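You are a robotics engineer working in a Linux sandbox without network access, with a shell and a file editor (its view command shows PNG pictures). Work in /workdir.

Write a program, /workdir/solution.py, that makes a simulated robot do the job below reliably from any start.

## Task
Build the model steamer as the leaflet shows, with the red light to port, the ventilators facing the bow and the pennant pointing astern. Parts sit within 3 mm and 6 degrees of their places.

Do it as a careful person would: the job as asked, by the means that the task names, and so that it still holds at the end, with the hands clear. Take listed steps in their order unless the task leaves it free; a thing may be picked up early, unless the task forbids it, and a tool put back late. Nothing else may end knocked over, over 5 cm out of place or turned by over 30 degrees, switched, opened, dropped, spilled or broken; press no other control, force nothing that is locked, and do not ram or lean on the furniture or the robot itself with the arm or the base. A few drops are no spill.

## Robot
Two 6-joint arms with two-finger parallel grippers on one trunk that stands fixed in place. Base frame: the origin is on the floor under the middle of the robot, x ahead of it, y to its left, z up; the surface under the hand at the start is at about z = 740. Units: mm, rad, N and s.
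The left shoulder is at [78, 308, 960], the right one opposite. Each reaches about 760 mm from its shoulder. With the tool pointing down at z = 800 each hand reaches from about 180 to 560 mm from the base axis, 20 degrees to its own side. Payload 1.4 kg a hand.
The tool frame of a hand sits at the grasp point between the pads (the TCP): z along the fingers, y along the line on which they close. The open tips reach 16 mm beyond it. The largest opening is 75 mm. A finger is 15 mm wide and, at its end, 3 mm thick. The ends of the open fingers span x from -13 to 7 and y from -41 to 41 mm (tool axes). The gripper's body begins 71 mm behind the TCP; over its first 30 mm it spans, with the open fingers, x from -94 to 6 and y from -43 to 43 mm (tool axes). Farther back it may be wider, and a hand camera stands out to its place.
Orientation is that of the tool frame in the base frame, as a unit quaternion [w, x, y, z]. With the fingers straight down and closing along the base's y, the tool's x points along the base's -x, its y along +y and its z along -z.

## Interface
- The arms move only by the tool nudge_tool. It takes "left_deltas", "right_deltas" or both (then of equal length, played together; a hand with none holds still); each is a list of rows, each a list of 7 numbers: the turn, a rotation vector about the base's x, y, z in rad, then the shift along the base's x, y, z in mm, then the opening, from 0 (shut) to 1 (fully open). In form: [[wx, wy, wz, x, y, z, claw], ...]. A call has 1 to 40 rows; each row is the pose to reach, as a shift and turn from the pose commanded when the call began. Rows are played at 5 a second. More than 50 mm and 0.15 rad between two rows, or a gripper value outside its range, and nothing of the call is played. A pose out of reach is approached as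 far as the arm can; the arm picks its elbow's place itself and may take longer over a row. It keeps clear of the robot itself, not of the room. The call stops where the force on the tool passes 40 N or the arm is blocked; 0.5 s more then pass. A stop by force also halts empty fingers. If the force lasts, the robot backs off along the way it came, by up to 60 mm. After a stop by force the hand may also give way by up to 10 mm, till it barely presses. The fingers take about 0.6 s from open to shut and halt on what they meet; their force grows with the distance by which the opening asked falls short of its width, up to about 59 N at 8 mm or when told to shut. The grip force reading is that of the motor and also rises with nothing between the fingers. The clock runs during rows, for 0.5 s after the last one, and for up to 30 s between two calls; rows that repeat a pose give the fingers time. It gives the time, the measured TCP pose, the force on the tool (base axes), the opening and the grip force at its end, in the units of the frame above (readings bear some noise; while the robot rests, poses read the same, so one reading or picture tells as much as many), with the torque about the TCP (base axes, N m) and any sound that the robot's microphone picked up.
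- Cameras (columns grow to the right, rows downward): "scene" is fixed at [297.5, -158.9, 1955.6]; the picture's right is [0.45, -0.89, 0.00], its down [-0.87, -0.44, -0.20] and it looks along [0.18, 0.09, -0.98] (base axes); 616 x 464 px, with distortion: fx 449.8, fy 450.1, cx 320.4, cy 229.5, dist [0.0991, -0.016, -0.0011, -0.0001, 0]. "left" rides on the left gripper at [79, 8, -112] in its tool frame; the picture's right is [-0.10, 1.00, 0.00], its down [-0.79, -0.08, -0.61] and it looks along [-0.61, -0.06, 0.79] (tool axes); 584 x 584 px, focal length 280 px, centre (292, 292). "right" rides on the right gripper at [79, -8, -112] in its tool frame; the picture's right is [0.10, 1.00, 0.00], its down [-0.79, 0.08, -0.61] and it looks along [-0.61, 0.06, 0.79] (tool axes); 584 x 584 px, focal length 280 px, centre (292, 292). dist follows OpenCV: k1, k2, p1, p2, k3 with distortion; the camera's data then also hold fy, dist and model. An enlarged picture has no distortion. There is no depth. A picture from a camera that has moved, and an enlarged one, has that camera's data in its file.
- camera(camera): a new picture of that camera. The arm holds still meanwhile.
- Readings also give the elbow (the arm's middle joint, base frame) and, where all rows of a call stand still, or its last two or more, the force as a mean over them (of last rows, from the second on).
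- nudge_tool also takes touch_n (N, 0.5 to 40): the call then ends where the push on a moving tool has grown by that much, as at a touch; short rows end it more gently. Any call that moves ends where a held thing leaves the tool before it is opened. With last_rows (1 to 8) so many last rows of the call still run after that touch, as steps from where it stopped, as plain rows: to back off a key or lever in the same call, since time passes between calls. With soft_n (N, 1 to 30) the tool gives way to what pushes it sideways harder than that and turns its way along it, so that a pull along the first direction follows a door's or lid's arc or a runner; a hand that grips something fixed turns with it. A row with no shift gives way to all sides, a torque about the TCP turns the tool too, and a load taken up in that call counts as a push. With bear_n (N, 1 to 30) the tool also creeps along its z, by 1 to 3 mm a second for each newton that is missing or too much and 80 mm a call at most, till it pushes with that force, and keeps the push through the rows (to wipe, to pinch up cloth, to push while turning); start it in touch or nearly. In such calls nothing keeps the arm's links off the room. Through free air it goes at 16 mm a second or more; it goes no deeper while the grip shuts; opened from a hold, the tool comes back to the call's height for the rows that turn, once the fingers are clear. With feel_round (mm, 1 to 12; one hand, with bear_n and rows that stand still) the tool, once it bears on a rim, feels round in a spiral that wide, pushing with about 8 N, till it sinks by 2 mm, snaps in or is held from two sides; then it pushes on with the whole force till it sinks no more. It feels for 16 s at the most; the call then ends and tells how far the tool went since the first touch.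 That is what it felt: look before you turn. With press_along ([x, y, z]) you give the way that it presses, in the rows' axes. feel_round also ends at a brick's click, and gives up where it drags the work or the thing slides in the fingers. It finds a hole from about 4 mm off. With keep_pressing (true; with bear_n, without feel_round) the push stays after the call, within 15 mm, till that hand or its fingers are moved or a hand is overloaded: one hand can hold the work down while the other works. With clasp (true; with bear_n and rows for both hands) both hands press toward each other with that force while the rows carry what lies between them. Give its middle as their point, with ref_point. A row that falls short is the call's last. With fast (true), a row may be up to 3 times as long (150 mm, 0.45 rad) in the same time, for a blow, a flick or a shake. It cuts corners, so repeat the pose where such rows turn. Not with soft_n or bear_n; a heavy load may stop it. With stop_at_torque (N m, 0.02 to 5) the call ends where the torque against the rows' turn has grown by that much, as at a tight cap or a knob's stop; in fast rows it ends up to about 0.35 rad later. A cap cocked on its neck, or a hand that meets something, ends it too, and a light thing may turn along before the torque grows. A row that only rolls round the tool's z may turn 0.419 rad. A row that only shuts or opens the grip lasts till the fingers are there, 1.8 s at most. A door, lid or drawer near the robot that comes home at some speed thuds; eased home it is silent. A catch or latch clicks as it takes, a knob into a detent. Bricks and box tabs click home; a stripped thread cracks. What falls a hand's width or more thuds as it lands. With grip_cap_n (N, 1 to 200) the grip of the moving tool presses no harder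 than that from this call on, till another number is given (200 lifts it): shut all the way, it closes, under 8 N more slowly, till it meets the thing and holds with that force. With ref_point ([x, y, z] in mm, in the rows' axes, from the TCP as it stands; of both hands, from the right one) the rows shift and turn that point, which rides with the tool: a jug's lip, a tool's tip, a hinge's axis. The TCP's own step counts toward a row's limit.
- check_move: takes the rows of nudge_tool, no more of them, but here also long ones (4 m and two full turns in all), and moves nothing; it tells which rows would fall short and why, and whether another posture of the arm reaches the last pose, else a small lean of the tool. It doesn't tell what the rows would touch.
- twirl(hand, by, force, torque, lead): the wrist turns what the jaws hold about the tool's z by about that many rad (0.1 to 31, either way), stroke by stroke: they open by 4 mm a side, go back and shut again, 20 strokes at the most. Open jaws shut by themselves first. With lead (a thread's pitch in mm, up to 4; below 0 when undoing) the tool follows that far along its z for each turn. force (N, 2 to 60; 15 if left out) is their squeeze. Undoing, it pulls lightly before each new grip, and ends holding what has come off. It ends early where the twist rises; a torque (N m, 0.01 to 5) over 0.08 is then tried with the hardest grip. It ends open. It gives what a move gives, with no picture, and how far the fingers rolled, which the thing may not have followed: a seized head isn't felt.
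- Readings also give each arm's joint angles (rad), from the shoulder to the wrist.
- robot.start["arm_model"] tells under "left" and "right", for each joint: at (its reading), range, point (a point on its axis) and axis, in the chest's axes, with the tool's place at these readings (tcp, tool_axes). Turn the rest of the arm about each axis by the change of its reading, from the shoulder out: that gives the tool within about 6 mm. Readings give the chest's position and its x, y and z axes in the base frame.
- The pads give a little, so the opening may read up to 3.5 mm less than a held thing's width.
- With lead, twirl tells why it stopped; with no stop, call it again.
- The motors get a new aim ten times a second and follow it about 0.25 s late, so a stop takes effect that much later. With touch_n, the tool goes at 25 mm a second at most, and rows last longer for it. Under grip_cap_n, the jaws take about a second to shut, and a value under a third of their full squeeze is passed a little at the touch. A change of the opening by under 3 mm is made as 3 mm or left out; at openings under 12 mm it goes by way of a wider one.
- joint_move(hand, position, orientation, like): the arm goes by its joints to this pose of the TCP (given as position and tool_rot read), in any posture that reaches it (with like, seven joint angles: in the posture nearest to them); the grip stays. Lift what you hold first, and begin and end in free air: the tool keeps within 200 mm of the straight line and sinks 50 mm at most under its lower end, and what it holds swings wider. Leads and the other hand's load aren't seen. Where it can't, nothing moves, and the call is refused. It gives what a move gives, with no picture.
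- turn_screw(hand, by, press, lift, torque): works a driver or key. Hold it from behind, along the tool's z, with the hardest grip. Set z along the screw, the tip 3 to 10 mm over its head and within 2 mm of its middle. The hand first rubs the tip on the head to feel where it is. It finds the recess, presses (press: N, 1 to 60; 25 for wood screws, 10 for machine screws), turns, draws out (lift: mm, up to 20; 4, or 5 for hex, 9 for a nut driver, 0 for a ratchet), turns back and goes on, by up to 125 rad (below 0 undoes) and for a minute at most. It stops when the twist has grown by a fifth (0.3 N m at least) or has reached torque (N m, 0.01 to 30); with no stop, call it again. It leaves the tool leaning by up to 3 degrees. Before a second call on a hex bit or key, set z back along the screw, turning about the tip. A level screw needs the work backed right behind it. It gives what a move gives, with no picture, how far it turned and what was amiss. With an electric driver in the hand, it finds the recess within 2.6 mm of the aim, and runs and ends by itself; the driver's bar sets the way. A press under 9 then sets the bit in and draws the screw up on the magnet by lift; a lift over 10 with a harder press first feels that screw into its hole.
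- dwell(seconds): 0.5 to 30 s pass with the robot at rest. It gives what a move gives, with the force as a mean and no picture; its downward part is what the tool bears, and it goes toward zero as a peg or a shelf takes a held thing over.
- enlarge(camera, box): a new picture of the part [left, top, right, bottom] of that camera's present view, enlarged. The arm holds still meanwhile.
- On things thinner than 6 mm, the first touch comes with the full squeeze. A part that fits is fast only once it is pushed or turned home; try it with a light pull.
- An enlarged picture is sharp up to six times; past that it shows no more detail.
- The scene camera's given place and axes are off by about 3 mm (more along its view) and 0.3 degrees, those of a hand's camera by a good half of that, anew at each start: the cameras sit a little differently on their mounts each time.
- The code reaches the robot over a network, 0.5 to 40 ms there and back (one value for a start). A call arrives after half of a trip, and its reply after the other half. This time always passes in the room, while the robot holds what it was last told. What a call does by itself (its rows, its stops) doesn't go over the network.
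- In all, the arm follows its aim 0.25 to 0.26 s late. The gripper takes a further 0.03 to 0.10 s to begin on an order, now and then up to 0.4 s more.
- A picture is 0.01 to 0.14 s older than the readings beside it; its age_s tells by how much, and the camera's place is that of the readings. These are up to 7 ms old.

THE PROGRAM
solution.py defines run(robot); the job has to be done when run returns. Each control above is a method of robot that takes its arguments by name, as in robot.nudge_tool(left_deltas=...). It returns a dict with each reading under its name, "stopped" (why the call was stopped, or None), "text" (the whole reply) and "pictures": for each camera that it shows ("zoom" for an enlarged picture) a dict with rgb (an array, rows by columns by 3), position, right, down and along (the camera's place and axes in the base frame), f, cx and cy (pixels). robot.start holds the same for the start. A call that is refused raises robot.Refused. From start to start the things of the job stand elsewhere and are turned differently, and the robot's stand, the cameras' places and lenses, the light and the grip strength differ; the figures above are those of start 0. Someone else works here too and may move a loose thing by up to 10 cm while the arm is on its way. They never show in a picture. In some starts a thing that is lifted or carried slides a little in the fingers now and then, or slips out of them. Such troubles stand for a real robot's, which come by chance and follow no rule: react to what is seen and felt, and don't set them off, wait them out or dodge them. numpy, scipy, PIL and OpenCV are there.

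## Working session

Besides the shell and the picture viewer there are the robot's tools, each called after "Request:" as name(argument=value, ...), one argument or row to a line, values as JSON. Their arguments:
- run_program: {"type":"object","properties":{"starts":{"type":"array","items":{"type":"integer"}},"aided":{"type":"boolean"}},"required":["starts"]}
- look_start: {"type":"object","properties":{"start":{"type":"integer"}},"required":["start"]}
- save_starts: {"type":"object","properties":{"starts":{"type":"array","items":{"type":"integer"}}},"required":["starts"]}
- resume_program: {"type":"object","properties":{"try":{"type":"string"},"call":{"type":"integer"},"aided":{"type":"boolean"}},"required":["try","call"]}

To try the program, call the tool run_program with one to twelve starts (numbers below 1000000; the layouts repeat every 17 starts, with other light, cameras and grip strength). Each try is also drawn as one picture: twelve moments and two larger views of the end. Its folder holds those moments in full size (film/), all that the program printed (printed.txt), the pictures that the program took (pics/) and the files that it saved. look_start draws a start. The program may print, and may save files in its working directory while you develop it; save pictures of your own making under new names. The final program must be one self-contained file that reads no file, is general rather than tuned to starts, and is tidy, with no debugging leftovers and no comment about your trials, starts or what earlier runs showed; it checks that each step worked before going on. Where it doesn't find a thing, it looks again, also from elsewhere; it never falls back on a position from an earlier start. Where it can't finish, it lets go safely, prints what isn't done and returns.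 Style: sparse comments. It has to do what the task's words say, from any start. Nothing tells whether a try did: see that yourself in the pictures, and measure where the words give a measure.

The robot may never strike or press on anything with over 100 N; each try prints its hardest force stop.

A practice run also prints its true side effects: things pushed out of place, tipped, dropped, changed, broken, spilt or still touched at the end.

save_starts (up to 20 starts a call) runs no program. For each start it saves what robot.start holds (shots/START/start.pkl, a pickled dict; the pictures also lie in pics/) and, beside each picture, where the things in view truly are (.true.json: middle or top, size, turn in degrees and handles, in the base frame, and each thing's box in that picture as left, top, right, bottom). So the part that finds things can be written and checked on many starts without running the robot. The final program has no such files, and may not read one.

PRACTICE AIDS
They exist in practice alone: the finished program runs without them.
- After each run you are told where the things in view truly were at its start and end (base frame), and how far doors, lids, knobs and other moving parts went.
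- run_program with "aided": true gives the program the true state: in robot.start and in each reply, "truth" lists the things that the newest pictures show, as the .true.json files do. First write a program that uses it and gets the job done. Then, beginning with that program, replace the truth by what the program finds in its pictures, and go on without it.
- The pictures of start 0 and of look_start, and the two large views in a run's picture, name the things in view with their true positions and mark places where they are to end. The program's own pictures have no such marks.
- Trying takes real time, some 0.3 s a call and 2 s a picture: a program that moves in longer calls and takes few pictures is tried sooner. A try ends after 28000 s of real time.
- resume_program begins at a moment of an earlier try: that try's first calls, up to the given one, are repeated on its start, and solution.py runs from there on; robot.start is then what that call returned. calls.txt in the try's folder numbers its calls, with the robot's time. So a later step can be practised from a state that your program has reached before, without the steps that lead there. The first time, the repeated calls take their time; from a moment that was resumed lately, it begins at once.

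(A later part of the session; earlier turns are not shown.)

```bash
cd /workdir && grep -n "^# ------" solution.py && sed -n 1895,2390p solution.py
```

```text
13:# ---------------------------------------------------------------- poses
99:# ---------------------------------------------------------------- shapes made of convex solids
210:# ---------------------------------------------------------------- the kit
428:# ---------------------------------------------------------------- fitting shapes to pictures
635:# ---------------------------------------------------------------- the arms
958:# ---------------------------------------------------------------- the hand, free space and grasps
1149:# ---------------------------------------------------------------- what stands on the table, and moving among it
1312:# ---------------------------------------------------------------- finding the ship and the parts
1438:# ---------------------------------------------------------------- searching for the parts
1709:# ---------------------------------------------------------------- choosing the hand, the grasp and where to change grasp
1992:# ---------------------------------------------------------------- taking and setting a part
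2383:# ---------------------------------------------------------------- the job
            start.cost, start.turn, start.free = np.full(size, np.inf), np.zeros(size, int), np.zeros(size)
            start.cost[k, :len(own)] = 0
            return grasps, start
    rate(site, part, start, grasps, room)
    return grasps, start


def in_hand(arm):
    """The present grasp, also as if the part could be set down a little askew."""
    G = inv(arm.grip)
    across = unit(G[:3, 1] * (1, 1, 0))
    most, toll = 3 if arm.held.kind.pegs_apart else 6, 0.6 if arm.held.name in RACK_HOLES else 0.15
    return [(pose(R=rotmat((a * across + b * np.cross(UP, across)) * DEG)) @ G, arm.width + 1, toll * (a * a + b * b))
            for a in range(-most, most + 1, 3) for b in range(-most, most + 1, 3) if a * a + b * b < 1.3 * most ** 2]


def narrowed(grasps, stations):
    """The best grasps for each of these stations and a sample of the others; the stations keep only those."""
    rng = np.random.default_rng(0)
    keep = [rng.permutation(len(grasps.cost))[:150]]
    for row in (row for station in stations for row in station.cost + grasps.cost):
        good = np.argsort(row)[:np.isfinite(row).sum()]
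        keep += [good[:15], rng.permutation(good[:400])[:45], rng.permutation(good)[:30]]
    keep = np.unique(np.concatenate(keep))
    for station in stations:
        station.cost, station.turn, station.free = (a[:, keep] for a in (station.cost, station.turn, station.free))
    return grasps.only(keep)


def plan(site, part, step):
    """The first move on the cheapest way of a part to its seat."""
    room, seat = site.room(but=part, step=step), Station(site.seat(step), LEAFLET[step][4], step=step)
    grasps, start = departure(site, part, room)
    rate(site, part, seat, grasps, room)
    toll, least = 4 + 3 * site.stopovers[part.name], sum((s.cost + grasps.cost).min() for s in (start, seat))
    if np.isinf(least):
        return None
    best = cheapest(site, part, start, seat, [], grasps, room, toll)
    if best is None or best[2] > least + toll + 1:
        grasps = narrowed(grasps, [start, seat])
        for thorough in (False, True):
            stations = stopovers(site, part, room, thorough)
            for station in stations:
                rate(site, part, station, grasps)
            best = cheapest(site, part, start, seat, stations, grasps, room, toll) or best
            if best and best[2] < least + 2 * toll + 6:
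                break
    return best and Move(site, part, grasps, *best[1], start, best[0], best[2])


def any_way_up(site, arm, room):
    """Stations at which the held part is let go just above the table, whichever way up it then is."""
    found = []
    for yaw, tilt in itertools.product(range(-60, 61, 30), (0, 25, 50)):
        T = tool((0, 0, 0), yaw * DEG, tilt * DEG)
        T[2, 3] = 2 - apply(T, site.carried(arm, OPEN))[:, 2].min()
        found += free_spots(site, arm.held.kind, room, T @ arm.grip, False)
    for station in found:
        station.toll += 25
    return found


def plan_aside(site, part, away_from=None):
    """A move of a part to a free spot."""
    room = site.room(but=part)
    grasps, start = departure(site, part, room)
    grasps = narrowed(grasps, [start])
    stations = [station for station in stopovers(site, part, room, part.T[2, 2] < 0.75) if station.T[2, 3] < MAT_TOP + 70
                and (away_from is None or norm(station.T[:3, 3] - away_from) > 110 + part.shape.radius)
                and (part.refusals < 3 or not station.lead)]
    stations += [station for arm in site.arms if arm.held is part for station in any_way_up(site, arm, room)]
    for station in stations:
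        rate(site, part, station, grasps)
    for _ in range(60 if stations else 0):
        totals = np.array([start.cost + station.cost + grasps.cost + station.toll for station in stations])
        k, *index = np.unravel_index(totals.argmin(), totals.shape)
        if stations[k].exact and np.isfinite(totals.min()):
            return Move(site, part, grasps, *index, start, stations[k], totals.min())
        rate(site, part, stations[k], grasps, room)
    return None


def revised(site, move):
    """The move for the part as it really sits in the hand, down to the seat if there is room; None if it is too hard now."""
    part, old, k = move.part, move.goal.station, site.arms.index(move.arm)
    room, grasps, options = site.room(but=part, step=old.step), Grasps(in_hand(move.arm)), []
    for drop in {0.0, old.drop}:
        station = Station(old.T, old.lead, old.toll, old.step)
        station.drop, station.after = drop, old.after
        rate(site, part, station, grasps, room)
        costs = station.cost[k] + grasps.cost
        options.append(Move(site, part, grasps, k, costs.argmin(), station, station, costs.min() + 0.8 * bool(drop)))
    best = min(options, key=lambda option: option.cost)
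    best.goal.cost = move.goal.cost
    return best if best.cost < move.goal.cost + 7 else None


# ---------------------------------------------------------------- taking and setting a part


def look(site, arm, point, radius):
    """A close picture of a point, after a wide one unless the arm has stood still since it found itself."""
    if arm.oriented:
        return [arm.zoom(point, radius)]
    pics = [arm.shoot(), arm.zoom(point, radius)]
    orient(site, arm, pics)
    return pics


def carrier_fit(site, arm, pic, carrier, point):
    """Fits what carries a part to a picture; gives the fit, if it is good, and the carrier's own doubt."""
    shape, T = carrier
    own = (vague(0.1, 0.2) if shape is site.slipway else vague(1, (2, 2, 0.4)) if shape is site.kinds['foremast'].shape
           else vague((0.3, 0.3, 1), (0.5, 0.5, 0.25)))
    fit = sight(arm, [pic], [carrier], point, own, [body for body in site.blockers() if body[0] is not shape], 2.5)
    return fit if fit.support > 0.3 and fit.count > 20 else None, own


def look_by(site, arm, carrier, point, radius):
    """A close picture in which the carrier shows where it is believed to be; an empty list if it does not show."""
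    stale, pic = arm.oriented, look(site, arm, point, radius)[-1]
    fit, _ = carrier_fit(site, arm, pic, carrier, point)
    if fit:
        pic.T = inv(fit.move) @ pic.T
    elif stale:
        arm.oriented = False
        return look_by(site, arm, carrier, point, radius)
    return [pic] if fit or arm.oriented else []


def at_rest(kind, T, ground):
    """The nearest pose in which the part lies flat on the ground, if there is one."""
    ups = np.vstack([kind.same[:, :3, :3] @ rest[2, :3] for rest in kind.rests]) @ T[:3, :3].T
    up = ups[ups[:, 2].argmax()]
    turn = rotmat(unit(np.cross(up, UP)) * math.acos(min(1.0, up[2])))
    flat = laid(kind, (turn @ T[:3, :3])[None], apply(T, kind.shape.centre)[:2], ground)[0]
    return flat if up[2] > 0.9 and abs(apply(flat - T, kind.shape.centre)[2]) < 8 else None


def through(point, depth, T, eye):
    """The flagstaff's pose that runs through a point so far above its foot, and shows its top to the eye where the pose T does."""
    ray = unit(apply(T, (0, 0, 80)) - eye)
    nearest = eye + ray * ((point - eye) @ ray)
    top = nearest - ray * math.sqrt(max(0, (80 - depth) ** 2 - norm(nearest - point) ** 2))
    axis = unit(top - point)
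    return pose(point - axis * depth, rotmat(np.cross(T[:3, 2], axis)) @ T[:3, :3])


def stances(site, part, T, ground, eye):
    """Ways in which a part near a pose can really stand: the pose, a pivot, the doubt about that, and how likely it is."""
    middle, flat = apply(T, part.shape.centre), at_rest(part.kind, T, ground)
    found = [(T, middle, vague(4, 2.5), -0.08 if uneven(part.kind, T, ground) else -0.22)]
    if flat is not None:
        found.append((flat, middle, vague((0.2, 0.2, 6), (2.5, 2.5, 0.2)), 0.0))
    for socket, lead, _ in site.sockets(part.name):
        pivot = socket[:3, 3] + UP * lead / 2
        if norm((socket - T)[:3, 3]) < 12 and T[2, 2] > 0.9:
            found.append((pose(socket[:3, 3], rz(yaw_of(T))), pivot, vague((1, 1, 6), (0.4, 0.4, 0.3)), 0.03))
        if part.name == 'flagstaff' and norm(pivot - T[:3, 3]) < 28 and T[2, 2] > 0.8:
            found.append((through(pivot, lead / 2, T, eye), pivot, vague((4, 4, 10), (1.2, 1.2, 0.6)), 0.0))
    return found


def refit(site, arm, pics, part):
    """Finds a loose part afresh near where it was; if it is not there, it is struck off."""
    site.parts.remove(part)
    ground, views = site.room(surveyed=True), [View(site, pic) for pic in (pics[-1], *part.witness)]
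    middle, eye, blockers = part.middle(), pics[-1].T[:3, 3], site.blockers()
    for view in views:
        view.cover([(p.shape, p.T) for p in site.lying()])
    upright = standing(site, views, part.name, part.T[:3, 3])
    starts = [part.T, *upright, *guesses(site, views, part.kind, middle, middle - eye, ground)]
    best = max(refined(site, views, part.name, starts), key=lambda find: (find.sure, find.score))
    found = min(best.T @ part.kind.same, key=lambda T: norm(T[:3, :3] - part.T[:3, :3]))
    options = [(T, pivot, own, bonus + extra) for near, extra in [(part.T, 0.04)] + [(found, 0.0)] * bool(best.sure) + [(T, 0.0) for T in upright if part.kind.spins]
               for T, pivot, own, bonus in stances(site, part, near, ground, eye)]
    fits = [sight(arm, pics + part.witness, [(part.shape, T)], pivot, own, blockers, 2.5, **ONE_PART) for T, pivot, own, _ in options]
    most = max(1, *[fit.count for fit in fits])
    fit, (T, pivot, own, _) = max(zip(fits, options), key=lambda both: both[0].support * (both[0].count / most) ** 0.3 + both[1][3])
    if fit.support < (0.4 if best.sure else 0.55) or fit.count < 15:
        site.strike_off(part)
        raise Trouble(f'the {part.name} is not where it was')
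    part.T = accept(arm, pics, fit, pivot, own) @ T
    site.parts.append(part)


def spin_of(part, T, pivot):
    """A degree's turn about the part's own axis, if it can turn so on its seat and that shows."""
    return np.r_[T[:3, 2], np.cross(T[:3, 2], pivot - T[:3, 3])] * DEG * part.kind.spins


def held_fits(site, arm, pics):
    """Fits of the held part to its own hand's pictures, the likeliest first; each says how unlikely its slide is."""
    part, hand = arm.held, arm.pose()
    T, R, pivot = hand @ arm.grip, hand[:3, :3], apply(hand, (0, 0, 8))
    axes, blockers = np.kron(np.eye(2), R), site.blockers([part])
    down, pitch, roll = np.r_[0, 0, 0, unit(R[:, 1] * R[2, 1] - UP)], np.r_[R[:, 1], 0, 0, 0] * DEG, np.r_[R[:, 2], 0, 0, 0] * DEG
    spin = spin_of(part, T, pivot)
    firm = axes @ arm.grip_doubt @ axes.T + vague(0.5, 0.25) + np.outer(spin, spin)
    slid = firm + vague((2, 5, 2), (1.5, 0.3, 1.5), R) + 9 * np.outer(down, down) + 100 * np.outer(spin, spin)
    astray = firm + vague((15, 25, 15), (7, 1, 7), R)
    turn = min(6, 3 / norm(apply(T, part.shape.points) - pivot, axis=1).max() / DEG)

    def fitted(doubt, odds, start, reach=2.0):
        fit = align(pics, [(part.shape, T)], pivot, np.linalg.inv(doubt), blockers, reach, start, **ONE_PART)
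        x = motion(fit.move, pivot)
        fit.cost, fit.doubt = odds + x @ np.linalg.solve(doubt, x) / 2, axes.T @ np.linalg.solve(np.eye(6) + doubt @ fit.info, doubt) @ axes
        return fit
    starts = [*[k * down for k in (-3, 0, 3, 7)], *[k * turn * pitch for k in (-2, -1, 1, 2)], *[k * spin for k in (-24, -10, 10, 24) if spin.any()]]
    fits = [fitted(firm, 0, None), *[fitted(slid, 3, start) for start in starts]]
    most = max(fit.count for fit in fits)
    if max(fit.support for fit in fits) < 0.55 and fits[0].count > 50:
        starts = [a * pitch + k * down for a in (-45, -30, -18, -9, 0, 9, 18, 30, 45) for k in (-6, 0, 6, 12)]
        starts += [a * pitch + b * roll for a in (-15, 0, 15) for b in (-35, -18, 18, 35)]
        fits += [fitted(astray, 6, start, 3.0) for start in starts]
    for fit in fits:
        fit.score = 30 * fit.support * min(1, fit.count / max(most, 60)) ** 0.5 * min(1, fits[0].count / 100) - fit.cost
    return sorted(fits, key=lambda fit: -fit.score), fits[0]


def fit_from_aside(site, arm, T, pics):
    """Corrects by the other hand's picture what a held part's own camera sees badly: its distance, pitch and spin."""
    part, hand = arm.held, arm.pose()
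    pivot, bodies, blockers = apply(hand, (0, 0, 8)), [(part.shape, T)], site.blockers([part])
    ways = np.array([np.r_[0, 0, 0, unit(pivot - arm.camera()[:3, 3])], np.r_[hand[:3, 1], 0, 0, 0] * DEG, spin_of(part, T, pivot)])

    def fitted(doubts, odds, start):
        prior = np.linalg.inv(vague(0.5, 0.4) + ways.T @ np.diag(np.square(doubts)) @ ways)
        fit = align(pics, bodies, pivot, prior, blockers, 1.8, start, **ONE_PART)
        fit.cost = odds + motion(fit.move, pivot) @ prior @ motion(fit.move, pivot) / 2
        return fit
    fits = [fitted((2, 1.5, 3), 0, k * ways[0]) for k in (0, -2.5, 2.5, -5, 5)]
    if part.name in RACK_HOLES or part.kind.spins:
        grid = itertools.product(range(-9, 10), np.arange(-21, 22, 1.5), range(-40, 41, 8) if part.kind.spins else [0])
        starts = best_moves(pics[0], bodies, pivot, blockers, np.array(list(grid)) @ ways, 12, 7)
        fits += [fitted((4, 8, 16), 2.5, start) for start in starts]
    for fit in fits:
        fit.score = 30 * fit.support * min(1, fit.count / max(fits[0].count, 1)) ** 0.5 - fit.cost
    return max(fits, key=lambda fit: fit.score)


def find_held(site, arm, pics, aside=()):
    """Measures how the held part sits in the fingers; it is taken to have slid only where the pictures clearly say so."""
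    T = arm.pose() @ arm.grip
    fits, firm = held_fits(site, arm, pics)
    fit, side = fits[0], None
    if aside:
        some = [firm] if fit is firm and fit.support > 0.55 else [firm, *[other for other in fits[:5] if other is not firm]]
        sides = [fit_from_aside(site, arm, other.move @ T, aside) for other in some]
        weight = min(1, sides[0].count / 80)
        fit, side = max(zip(some, sides), key=lambda both: both[0].score + weight * both[1].score * min(1, both[1].count / max(sides[0].count, 1)))
    confirmed = side is not None and side.support > 0.45 and side.count > 15
    if fit.support < 0.33 and fit.count > 30 and not confirmed:
        return False
    arm.held.T = (side.move if confirmed else np.eye(4)) @ fit.move @ T
    arm.grip, arm.grip_doubt = inv(arm.pose()) @ arm.held.T, fit.doubt
    return True


def tolerance(turn, shift, R=np.eye(3)):
    """Scales an error so that these degrees and mm along the axes R count as one."""
    return np.kron(np.eye(2), R.T) / np.r_[np.broadcast_to(turn, 3) * DEG, np.broadcast_to(shift, 3)][:, None]


def exceeds(A, B, degrees, mm):
    change = gap(A, B)
    return norm(change[:3]) > degrees * DEG or norm(change[3:]) > mm


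def let_go(arm, opening):
    if arm.held:
        arm.held.T, arm.held.refusals, arm.held = arm.pose() @ arm.grip, 0, None
    arm.play([arm.aim], opening)
    arm.glide(arm.pose() @ pose((0, 0, -BACK)))


def lift(site, arm, rise):
    """Lifts the part just gripped and looks at it; one that jams in a deep hole is not pulled hard."""
    start, shape = arm.pose(), arm.held.shape
    if rise > 20:
        arm.draw(15, 3.2)
        if (arm.pose() - start)[2, 3] < 6:
            return False
    arm.glide(shifted(start, UP * (rise + HOVER)))
    middle = apply(arm.pose() @ arm.grip, shape.centre)
    return find_held(site, arm, [arm.shoot(), arm.zoom(middle, max(30, shape.radius))]) or rise >= 5


def pick(site, move, step):
    """Takes the part, unless a close look shows that it lies otherwise than planned, or is home already."""
    arm, part = move.arm, move.part
    planned, rise = move.start.T @ move.grasp, move.start.station.lead
    site.travel(arm, arm.solve(planned @ pose((0, 0, -BACK))), site.room(), move.start.opening)
    refit(site, arm, look(site, arm, part.middle(), max(40, 1.15 * part.shape.radius)), part)
    if home_already(site, arm, part, step):
        return
    T = part.T @ move.start.turn @ move.grasp
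    slack = np.clip(move.start.free / 2, 2.5, 6) * (1 + part.changes / 2)
    if exceeds(planned, T, 1.5 * slack, slack) or leeway(arm.solve(T)) < 0:
        part.changes += 1
        return
    part.changes, part.witness, spare = 0, [], (move.start.opening - move.width) / 2
    site.handled.add(part.name)
    for back, within in ((24, (3, min(spare / 2, 2.5), 6)), (0, (1.8, min(spare / 1.5, 2.5), 1.8))):
        arm.glide(T @ pose((0, 0, -back)))
        arm.trim(np.eye(4), T @ pose((0, 0, -back)), tolerance(2.5, within, T[:3, :3]), 6)
    if move.width < 12 and part.T[2, 2] < 0.5:
        over = apply(arm.pose(), site.hand.corners(arm.width))[:, 2].min() - apply(part.T, part.shape.points)[:, 2].min()
        arm.follow([arm.lowered(np.clip(over + 1, 0.1, 4))], 2.5, free=False)
    off = gap(np.eye(4), inv(T) @ arm.pose())
    if norm(off[3:]) > 5:
        let_go(arm, None)
        raise Trouble(f'the fingers did not get round the {part.name}')
    leaning = abs(move.grasp[2, 1]) > 0.08 and abs(T[2, 1]) > 0.08
    arm.play([arm.aim], 0, grip_cap_n=30 if leaning else 200)
    if arm.width < max(2.5, 0.6 * move.width - 2) or arm.width > move.width + 5:
        let_go(arm, move.start.opening)
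        raise Trouble(f'the {part.name} is not between the fingers')
    off = gap(np.eye(4), inv(T) @ arm.pose()) * (0, 1, 0, 1, 0, 1)
    part.T = part.T @ move.start.turn
    arm.held, arm.grip = part, inv(move.grasp @ pose(off[3:], rotmat(off[:3])))
    arm.grip_doubt, before = vague((1.5, 2.5, 1.5), (1.2, 0.5, 1.2)), arm.pose()
    arm.grasp = move.grasp
    if not lift(site, arm, rise):
        arm.follow([arm.solve(before)], 8.0, free=False)
        let_go(arm, move.start.opening)
        raise Trouble(f'the {part.name} sticks, or cannot be made out in the fingers')


def aim_at(site, arm, station, goal):
    """Looks at the held part and at what is to carry it; gives the part's goal as now seen."""
    part = arm.held
    foot = apply(arm.pose(), arm.grip[:3, 3])
    top = min(part.shape.high[2], 80 if part.name in RACK_HOLES else 45)
    radius = max(38, norm(part.shape.high[:2]) + 12, (norm(foot - goal[:3, 3]) + top) / 2 + 8)
    middle = (goal[:3, 3] + foot + top * UP) / 2
    pics = look(site, arm, middle, radius)
    if not station.lead:
        find_held(site, arm, pics)
        return goal
    shape, T = site.carrier(station.step) if station.step is not None else (site.slipway, site.ship)
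    entry = goal[:3, 3] + UP * station.lead
    fit, own = carrier_fit(site, arm, pics[-1], (shape, T), entry)
    if not fit and not arm.oriented:
        raise Trouble('the ship cannot be made out')
    move = accept(arm, pics, fit, entry, own) if fit else np.eye(4)
    if not find_held(site, arm, pics, look_by(site, arm.mate.onlooker(), (shape, move @ T), middle, min(radius, 60))):
        raise Trouble(f'the {part.name} cannot be made out in the fingers')
    return pose(goal[:3, 3] + apply(move, entry) - entry, move[:3, :3] @ goal[:3, :3])


class Search:
    """Where the seat may really lie, about the place where it was seen."""

    def __init__(self, ray):
        self.spots = np.mgrid[-6:6.1:0.5, -6:6.1:0.5].reshape(2, -1).T
        along = self.spots @ ray
        self.chance = (1 + (along / 2.2) ** 2 + ((self.spots ** 2).sum(1) - along ** 2) / 1.7 ** 2) ** -2.5
        self.catch = np.exp(-(norm(self.spots[:, None] - self.spots, axis=2) / 1.7) ** 2)

    def best(self):
        return np.r_[self.spots[(self.catch @ self.chance).argmax()], 0]

    def missed(self, spot):
        self.chance *= 1 - 0.8 * np.exp(-(norm(self.spots - spot, axis=1) / 1.4) ** 4)


def insert(site, move, planned):
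    """Brings the held part onto its pegs or into its hole; where it rests on them, it lifts and tries beside."""
    arm, kind, station = move.arm, move.part.kind, move.goal.station
    lead, grip, goal, search = station.lead, arm.grip, planned, None
    spin = 20 if kind.round else 50 / kind.pegs_apart if kind.pegs_apart else 1.5
    yielding = lead >= 20 and not kind.pegs_apart

    def foot():
        return apply(arm.pose(), arm.grip[:3, 3])

    def height():
        return foot()[2] - goal[2, 3]

    def entered(depth, within):
        return height() < lead - depth and norm((foot() - goal[:3, 3])[:2]) < within
    for attempt in range(10):
        if attempt % 3 == 0 or exceeds(grip, arm.grip, 4, 5):
            arm.glide(shifted(goal, UP * (lead + 9)) @ inv(arm.grip))
            goal = aim_at(site, arm, station, planned)
        if exceeds(grip, arm.grip, 7, 9):
            arm.glide(shifted(arm.pose(), UP * HOVER))
            return False
        search = search or Search(unit((goal - arm.camera())[:2, 3]))
        if height() < lead + 3:
            arm.follow([arm.lowered(height() - lead - 8)], 4.0)
        slope = arm.jacobian(foot())[3:, 1]
        slope /= slope[2]
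        within = tolerance((2, 2, spin), (0.7, 0.7, 4))
        within[3:5, 5] = -slope[:2] / 0.7
        arm.trim(arm.grip, shifted(goal, UP * (lead - 1) + slope * 9 + search.best()), within, 8)
        landing = (foot() - goal[:3, 3] - slope * (height() - lead + 1))[:2]
        arm.press(arm.lowered(height() - lead + 7), foot(), 2.0, 1.6 if attempt else 0.8)
        if entered(2.5, 7 if yielding else 5) or yielding and entered(9, 14):
            x, y = goal[:2, 3] + landing if yielding else foot()[:2]
            for _ in range(2 + int(lead / 20)):
                q = arm.solve(pose((x, y, goal[2, 3] + max(station.drop - 1, height() - 15)), goal[:3, :3]) @ inv(arm.grip))
                if height() > station.drop + 3 and leeway(q) > -4:
                    arm.press(q, foot(), 1.5, 0.8)
            deep = yielding and height() < lead - 9
            goal = aim_at(site, arm, station, planned)
            if entered(9, 11) if deep else entered(3.6, 3) and tilt_of(arm.pose() @ arm.grip) < 12 * DEG:
                return True
            arm.glide(shifted(arm.pose(), UP * (lead + 9 - height())))
        search.missed(landing)
    move.part.refusals += 1
    raise Trouble(f'the {move.part.name} does not go home')


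def fit_to_seat(site, pics, part, T, lead):
    """Fits a part from beginnings on its seat T, raised, leaning and turned."""
    foot, blockers = T[:3, 3], site.blockers([part])
    prior = spread((1.5, 1.5, 1.5 if part.kind.pegs_apart else 8), (0.8, 0.8, 3))
    starts = [np.zeros(6), *[np.r_[0, 0, 0, UP * h] for h in (3, min(6, lead), min(12, lead))]]
    starts += [np.r_[UP * a * DEG, 0, 0, 0] for a in (-120, -65, -30, -12, 12, 30, 65, 120, 175) if part.kind.spins]
    starts += [np.r_[rz(a * DEG)[0] * 1.7 * DEG, 0, 0, 0] for a in range(0, 360, 60) if part.name in RACK_HOLES]
    starts += [motion(part.T @ inv(T), foot)] * part.kind.spins
    fits = [align(pics, [(part.shape, T)], foot, prior, blockers, 2.0, start, **ONE_PART) for start in starts]
    return max(fits, key=lambda fit: fit.support * fit.count ** 0.25 * (1.06 if fit is fits[0] else 1))


def measure(site, arm, part, step):
    """Fits a part to its seat in a picture from each hand; gives the seat, the fit, how far off it is, and the pictures."""
    T = min(site.seat(step) @ part.kind.same, key=lambda T: norm(T[:3, :3] - part.T[:3, :3]))
    middle = apply(T, part.shape.centre)
    pics = [pic for eye in (arm, arm.mate.onlooker()) for pic in look_by(site, eye, site.carrier(step), middle, max(38, 1.1 * part.shape.radius))]
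    if not pics:
        raise Trouble('the ship cannot be made out')
    fit = fit_to_seat(site, pics + part.witness, part, T, LEAFLET[step][4])
    off = motion(fit.move, T[:3, 3])
    return T, fit, max(norm(off[3:]) / 2.3, norm(off[:2]) / (4.5 * DEG), abs(off[2]) / (4 * DEG) * (not part.kind.round)), pics


def seated(site, arm, part, step):
    """Tells whether a part is seen home on its seat and turned the right way, and notes that."""
    T, fit, off, _ = measure(site, arm, part, step)
    clear = fit.support > 0.36 and fit.count > 15
    part.T, part.step = (T, step) if clear and off < 1 else (fit.move @ T if clear else part.T, None)
    part.witness *= part.step is None
    return part.step is not None


def home_already(site, arm, part, step):
    near = part.name == LEAFLET[step][0] and not exceeds(part.T, site.seat(step), 25 if part.kind.spins else 360, 3)
    return near and seated(site, arm, part, step)


def look_down(site, part, step):
    """Finds the flagstaff from above, where its lean and its pennant show best, and keeps that picture for the pick."""
    arm, room = min(site.arms, key=lambda arm: norm(part.middle() - arm.foot[:3, 3])), site.room()
    site.park(arm.mate, WATCHING)
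    site.travel(arm, site.viewpoint(arm, part.middle(), 180, room, 10), room)
    pics = look(site, arm, part.middle(), 70)
    refit(site, arm, pics, part)
    if not home_already(site, arm, part, step):
        part.witness = pics[-1:] * arm.oriented


def place(site, move):
    """Carries the held part to the move's goal and leaves it there, unless it has slid and needs a new plan."""
    arm, part, station = move.arm, move.part, move.goal.station
    planned, grip = move.goal.T @ move.grasp @ arm.grip, arm.grip
    site.travel(arm, arm.solve(shifted(planned, UP * (station.lead + HOVER)) @ inv(arm.grip)), site.room())
    goal = aim_at(site, arm, station, planned)
    if exceeds(grip, arm.grip, 3, 3.5):
        return
    if not station.lead:
        arm.glide(shifted(goal, UP * 5) @ inv(arm.grip))
        arm.trim(arm.grip, shifted(goal, UP * 5), tolerance((2, 2, 5), (3, 3, 2.5)), 4)
        arm.follow([arm.lowered(gap(goal, arm.pose() @ arm.grip)[5] + 2.5)], 2.5, free=False)
    elif not insert(site, move, planned):
        return
    let_go(arm, move.goal.opening)
    if station.step is None:
        site.stopovers[part.name] += 1
        part.T = shifted(station.after.T @ move.goal.turn, (part.T - goal)[:3, 3] * (1, 1, 0) * (not station.lead))
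    else:
        part.T = move.goal.T
        if part.name != 'flagstaff':
            seated(site, arm, part, station.step)


# ---------------------------------------------------------------- the job


def scene_views(site):
    """Views of the fixed camera with the arms where they hide least; the first call also finds the ship."""
    eye, table = site.overviews[0].T[:3, 3], np.mgrid[280:720:20.0, -560:560:20.0, 770:771].reshape(3, -1).T
    for arm in site.arms:
        options = [(swing, *ASIDE[1:]) for swing in (65, 78, 45, 25, 5)]
```

```bash
cd /workdir && sed -n 2390,2610p solution.py
```

```text
        options = [(swing, *ASIDE[1:]) for swing in (65, 78, 45, 25, 5)]
        site.park(arm, max(options, key=lambda angles: unhidden(eye, table, arm.links(arm.posture(angles))).sum()))
    whole = site.overview(site.robot.camera(camera='scene')['pictures']['scene'])
    if site.ship is None:
        site.overviews.append(whole)
        ship, camera, support = find_ship(site, site.overviews)
        if support < 0.2:
            raise Trouble('the hull is not in sight')
        site.ship, site.scene = ship, camera @ inv(whole.T)
    whole.T, pics = site.scene @ whole.T, []
    for X in (-380, -20, 340):
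        uv = whole.project(apply(site.ship, box(X - 200, X + 200, -300, 200, 0, 30)))[0]
        half = np.minimum(0.44 * (np.ptp(uv, axis=0) / whole.size).max(), 0.5) * whole.size
        centre = np.clip((uv.min(0) + uv.max(0)) / 2, half, whole.size - half)
        reply = site.robot.enlarge(camera='scene', box=[int(v) for v in (*(centre - half), *(centre + half))])
        pics.append(site.overview(reply['pictures']['zoom']))
    fit = align(pics, [(shape, T) for shape, T in site.fixtures()], site.ship[:3, 3], spread(1, 8), [(site.belly, site.ship, 0.0)], 6)
    site.scene = inv(fit.move) @ site.scene if fit.support > 0.3 else site.scene
    for pic in pics:
        pic.T = site.scene @ pic.T
    return [View(site, pic) for pic in pics]


def hand_views(site, arm, place, distance, tilt, turn, wanted=()):
    """Views of a hand's camera over a place, and a close one of the wanted points."""
    room = site.room()
    try:
        site.travel(arm, site.viewpoint(arm, place, distance, room, tilt, turn * arm.side, wanted), room, OPEN)
    except (Trouble, site.robot.Refused):
        return []
    pics = [arm.shoot(), *[arm.enlarge(np.array([u, 0.25]) * arm.size, arm.size / 4) for u in (0.27, 0.73)]]
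    if not arm.fingers_found:
        arm.fingers_found = find_fingers(site, arm, [pics[0], arm.zoom(arm.pose()[:3, 3], 52)])
        for pic in pics:
            arm.mount_picture(pic)
    orient(site, arm, pics)
    pics += [arm.zoom(wanted.mean(0), 70)] if len(wanted) else []
    return [View(site, pic) for pic in pics]


def missing(site):
    names = [row[0] for row in LEAFLET]
    for part in site.parts:
        names.remove(part.name)
    return names


def survey(site):
    """Looks over the whole table, by turns from two sets of places, and finds the loose parts anew."""
    site.surveys += 1
    views = scene_views(site)
    spots = [((-110, -170, 0), 380, 0, 0), ((-380, -190, 0), 380, 0, 0), ((-370, 60, 0), 380, 15, 0), ((-60, 0, 85), 300, 45, 25)]
    if site.surveys % 2 == 0:
        spots = [((-60, -210, 0), 300, 15, -30), ((-270, -220, 0), 300, 10, 30), ((-460, -150, 0), 300, 10, -30),
                 ((-330, 90, 0), 320, 30, -30), ((-480, 70, 0), 320, 25, 20), ((-110, 30, 85), 300, 20, 0)]
    for arm in site.arms:
        site.park(arm.mate)
        for (X, Y, Z), distance, tilt, turn in spots:
            views += hand_views(site, arm, apply(site.ship, (X * arm.side, Y, Z)), distance, tilt, turn)
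    site.former, site.mislaid = [part for part in site.parts if part.step is None], []
    site.parts = [part for part in site.parts if part.step is not None]
    doubtful = discover(site, views, missing(site))
    for part in site.former + [Part(find.name, site.kinds[find.name], find.T) for find in doubtful if site.surveys > 1]:
        taken = [p.middle() for p in site.parts] + site.struck.get(part.name, []) * (part not in site.former)
        if part.name in missing(site) and all(norm(part.middle() - place) > 15 for place in taken):
            site.parts.append(part)
    site.surveyed, site.former = True, []


def look_around(site, name, place):
    """Looks for a missing part near a place, from several sides; most of all where the view has been blocked so far."""
    ground, views, count = site.room(), [], missing(site).count(name)
    arm, target = site.arms[0 if place[1] > 0 else 1], np.r_[place[:2], np.clip(place[2] - 20, MAT_TOP, MAT_TOP + 120)]
    spots = place + np.random.default_rng(0).normal(0, 14, (80, 3))
    spots[:, 2] = ground.heights.ravel()[ground.cells(spots)] + 6
    spots = spots[np.argsort(np.abs(spots[:, 2] - place[2]))[:40]]
    for arm, distance, tilt, turn in ((arm, 330, 10, 0), (arm, 280, 30, 35), (arm, 280, 30, -35), (arm.mate, 380, 30, 0)):
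        if missing(site).count(name) >= max(count, 1):
            seen = sum(unhidden(view.pic.T[:3, 3], spots, site.blockers()) for view in views) + np.zeros(len(spots))
            site.park(arm.mate)
            views += hand_views(site, arm, target, distance, tilt, turn, spots[seen <= np.median(seen)])
            discover(site, views, [name])


def search(site):
    """Looks for parts where they went missing, else everywhere."""
    if site.mislaid and len(site.struck[site.mislaid[-1][0]]) % 4:
        look_around(site, *site.mislaid.pop())
    elif site.surveys < 8:
        survey(site)


def steady(site):
    """After a trouble: notes a part that has left the fingers, and lifts one that is still held."""
    for arm in site.arms:
        part = arm.held
        if part:
            part.T, part.refusals = arm.pose() @ arm.grip, part.refusals + 1
            with contextlib.suppress(Trouble, site.robot.Refused):
                arm.play([arm.aim] * 3, 0)
                arm.glide(shifted(arm.pose(), UP * (lead_of(site, part) + 10)))
            if arm.width < 2.5:
                site.strike_off(part)
                arm.held = None


def attempt(site, action, *arguments):
    """Tells whether an action went through."""
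    try:
        action(site, *arguments)
        return True
    except (Trouble, site.robot.Refused, ValueError) as trouble:
        steady(site)
        return False


def next_move(site, step):
    """The cheapest first move of a step, or one that clears the way for it."""
    parts = [part for part in site.parts if part.name == LEAFLET[step][0] and part.step is None]
    moves = [move for move in (plan(site, part, step) for part in parts) if move]
    if moves:
        return min(moves, key=lambda move: move.cost)
    for part in parts:
        others = [p for p in site.parts if p.step is None and p is not part]
        for other in sorted(others, key=lambda p: norm(p.middle() - part.middle()) - p.shape.radius)[:3]:
            move = norm(other.middle() - part.middle()) < other.shape.radius + 110 and plan_aside(site, other, part.middle())
            if move:
                return move
    return next(filter(None, (plan_aside(site, part, part.middle()) for part in parts)), None)


def next_move_in_hand(site, arm, step, move):
    """The move for a held part: the one begun if it still does, else a new way to its seat, else one to set it down."""
    part = arm.held
    move = move and part.refusals < 2 and revised(site, move)
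    if not move:
        site.failed[part.name].append(arm.grasp)
    wanted = step is not None and part.name == LEAFLET[step][0] and part.refusals < 2
    return move or wanted and plan(site, part, step) or plan_aside(site, part)


def carry_out(site, move, step):
    site.park(move.arm.mate, WATCHING)
    place(site, move) if move.arm.held else pick(site, move, step)


def done(site, step):
    return any(part.step == step for part in site.parts)


def do_step(site, step):
    """Tries until the step's part is seen on its seat."""
    name, move, unplanned = LEAFLET[step][0], None, 0
    site.stopovers[name], site.failed[name] = 0, []
    for _ in range(30):
        holder = next((arm for arm in site.arms if arm.held), None)
        for part in [] if holder else site.parts[:]:
            if part.name == name == 'flagstaff' and part.step is None and not part.witness:
                attempt(site, look_down, part, step)
        loose = [part for part in site.parts if part.name == name and part.step is None]
        if done(site, step) or unplanned > 2:
            break
        if not holder and not loose:
            attempt(site, search)
            continue
        move = next_move_in_hand(site, holder, step, move) if holder else next_move(site, step)
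        if move is None:
            unplanned += 1
            for part in [] if holder else loose:
                site.strike_off(part)
        elif not attempt(site, carry_out, move, step) and not holder:
            site.failed[move.part.name].append(move.grasp)


def inspect(site, arm):
    """Looks over one half of the steamer; a part that is not on its seat counts as loose again."""
    room = site.room()
    site.park(arm.mate, WATCHING)
    site.travel(arm, site.viewpoint(arm, apply(site.ship, (-70 * arm.side, 0, 130)), 260, room, 25), room, OPEN)
    for part in site.parts:
        mine = (site.ship[1, 3] - part.T[1, 3]) * arm.side < 0
        if mine and part.step and all(row[1] != part.name for row in LEAFLET):
            T, fit, off, pics = measure(site, arm, part, part.step)
            if fit.count > 30 and (fit.support < 0.4 or off > 1.3):
                part.T, part.step, part.witness = fit.move @ T if fit.support > 0.5 else T, None, pics


def build(site):
    """Takes the leaflet's stages in their order, and none before the last one is whole."""
    for stage in STAGES:
        for step in 2 * stage:
            do_step(site, step)
        if not all(done(site, step) for step in stage):
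            return


def clear_hands(site):
    for arm in site.arms:
        for _ in range(6):
            move = arm.held and plan_aside(site, arm.held)
            if move:
                attempt(site, place, move)
        attempt(site, Site.park, arm)


def undone(site):
    return [row[0] for step, row in enumerate(LEAFLET) if not done(site, step)]


def run(robot):
    site = Site(robot)
    if any(attempt(site, survey) for _ in range(3)):
        for _ in range(3):
            build(site)
            for arm in [] if any(arm.held for arm in site.arms) else site.arms:
                attempt(site, inspect, arm)
            if not undone(site):
                break
        clear_hands(site)
    print('Not in place: ' + ', '.join(undone(site)) if undone(site) else 'The steamer is built.')
```

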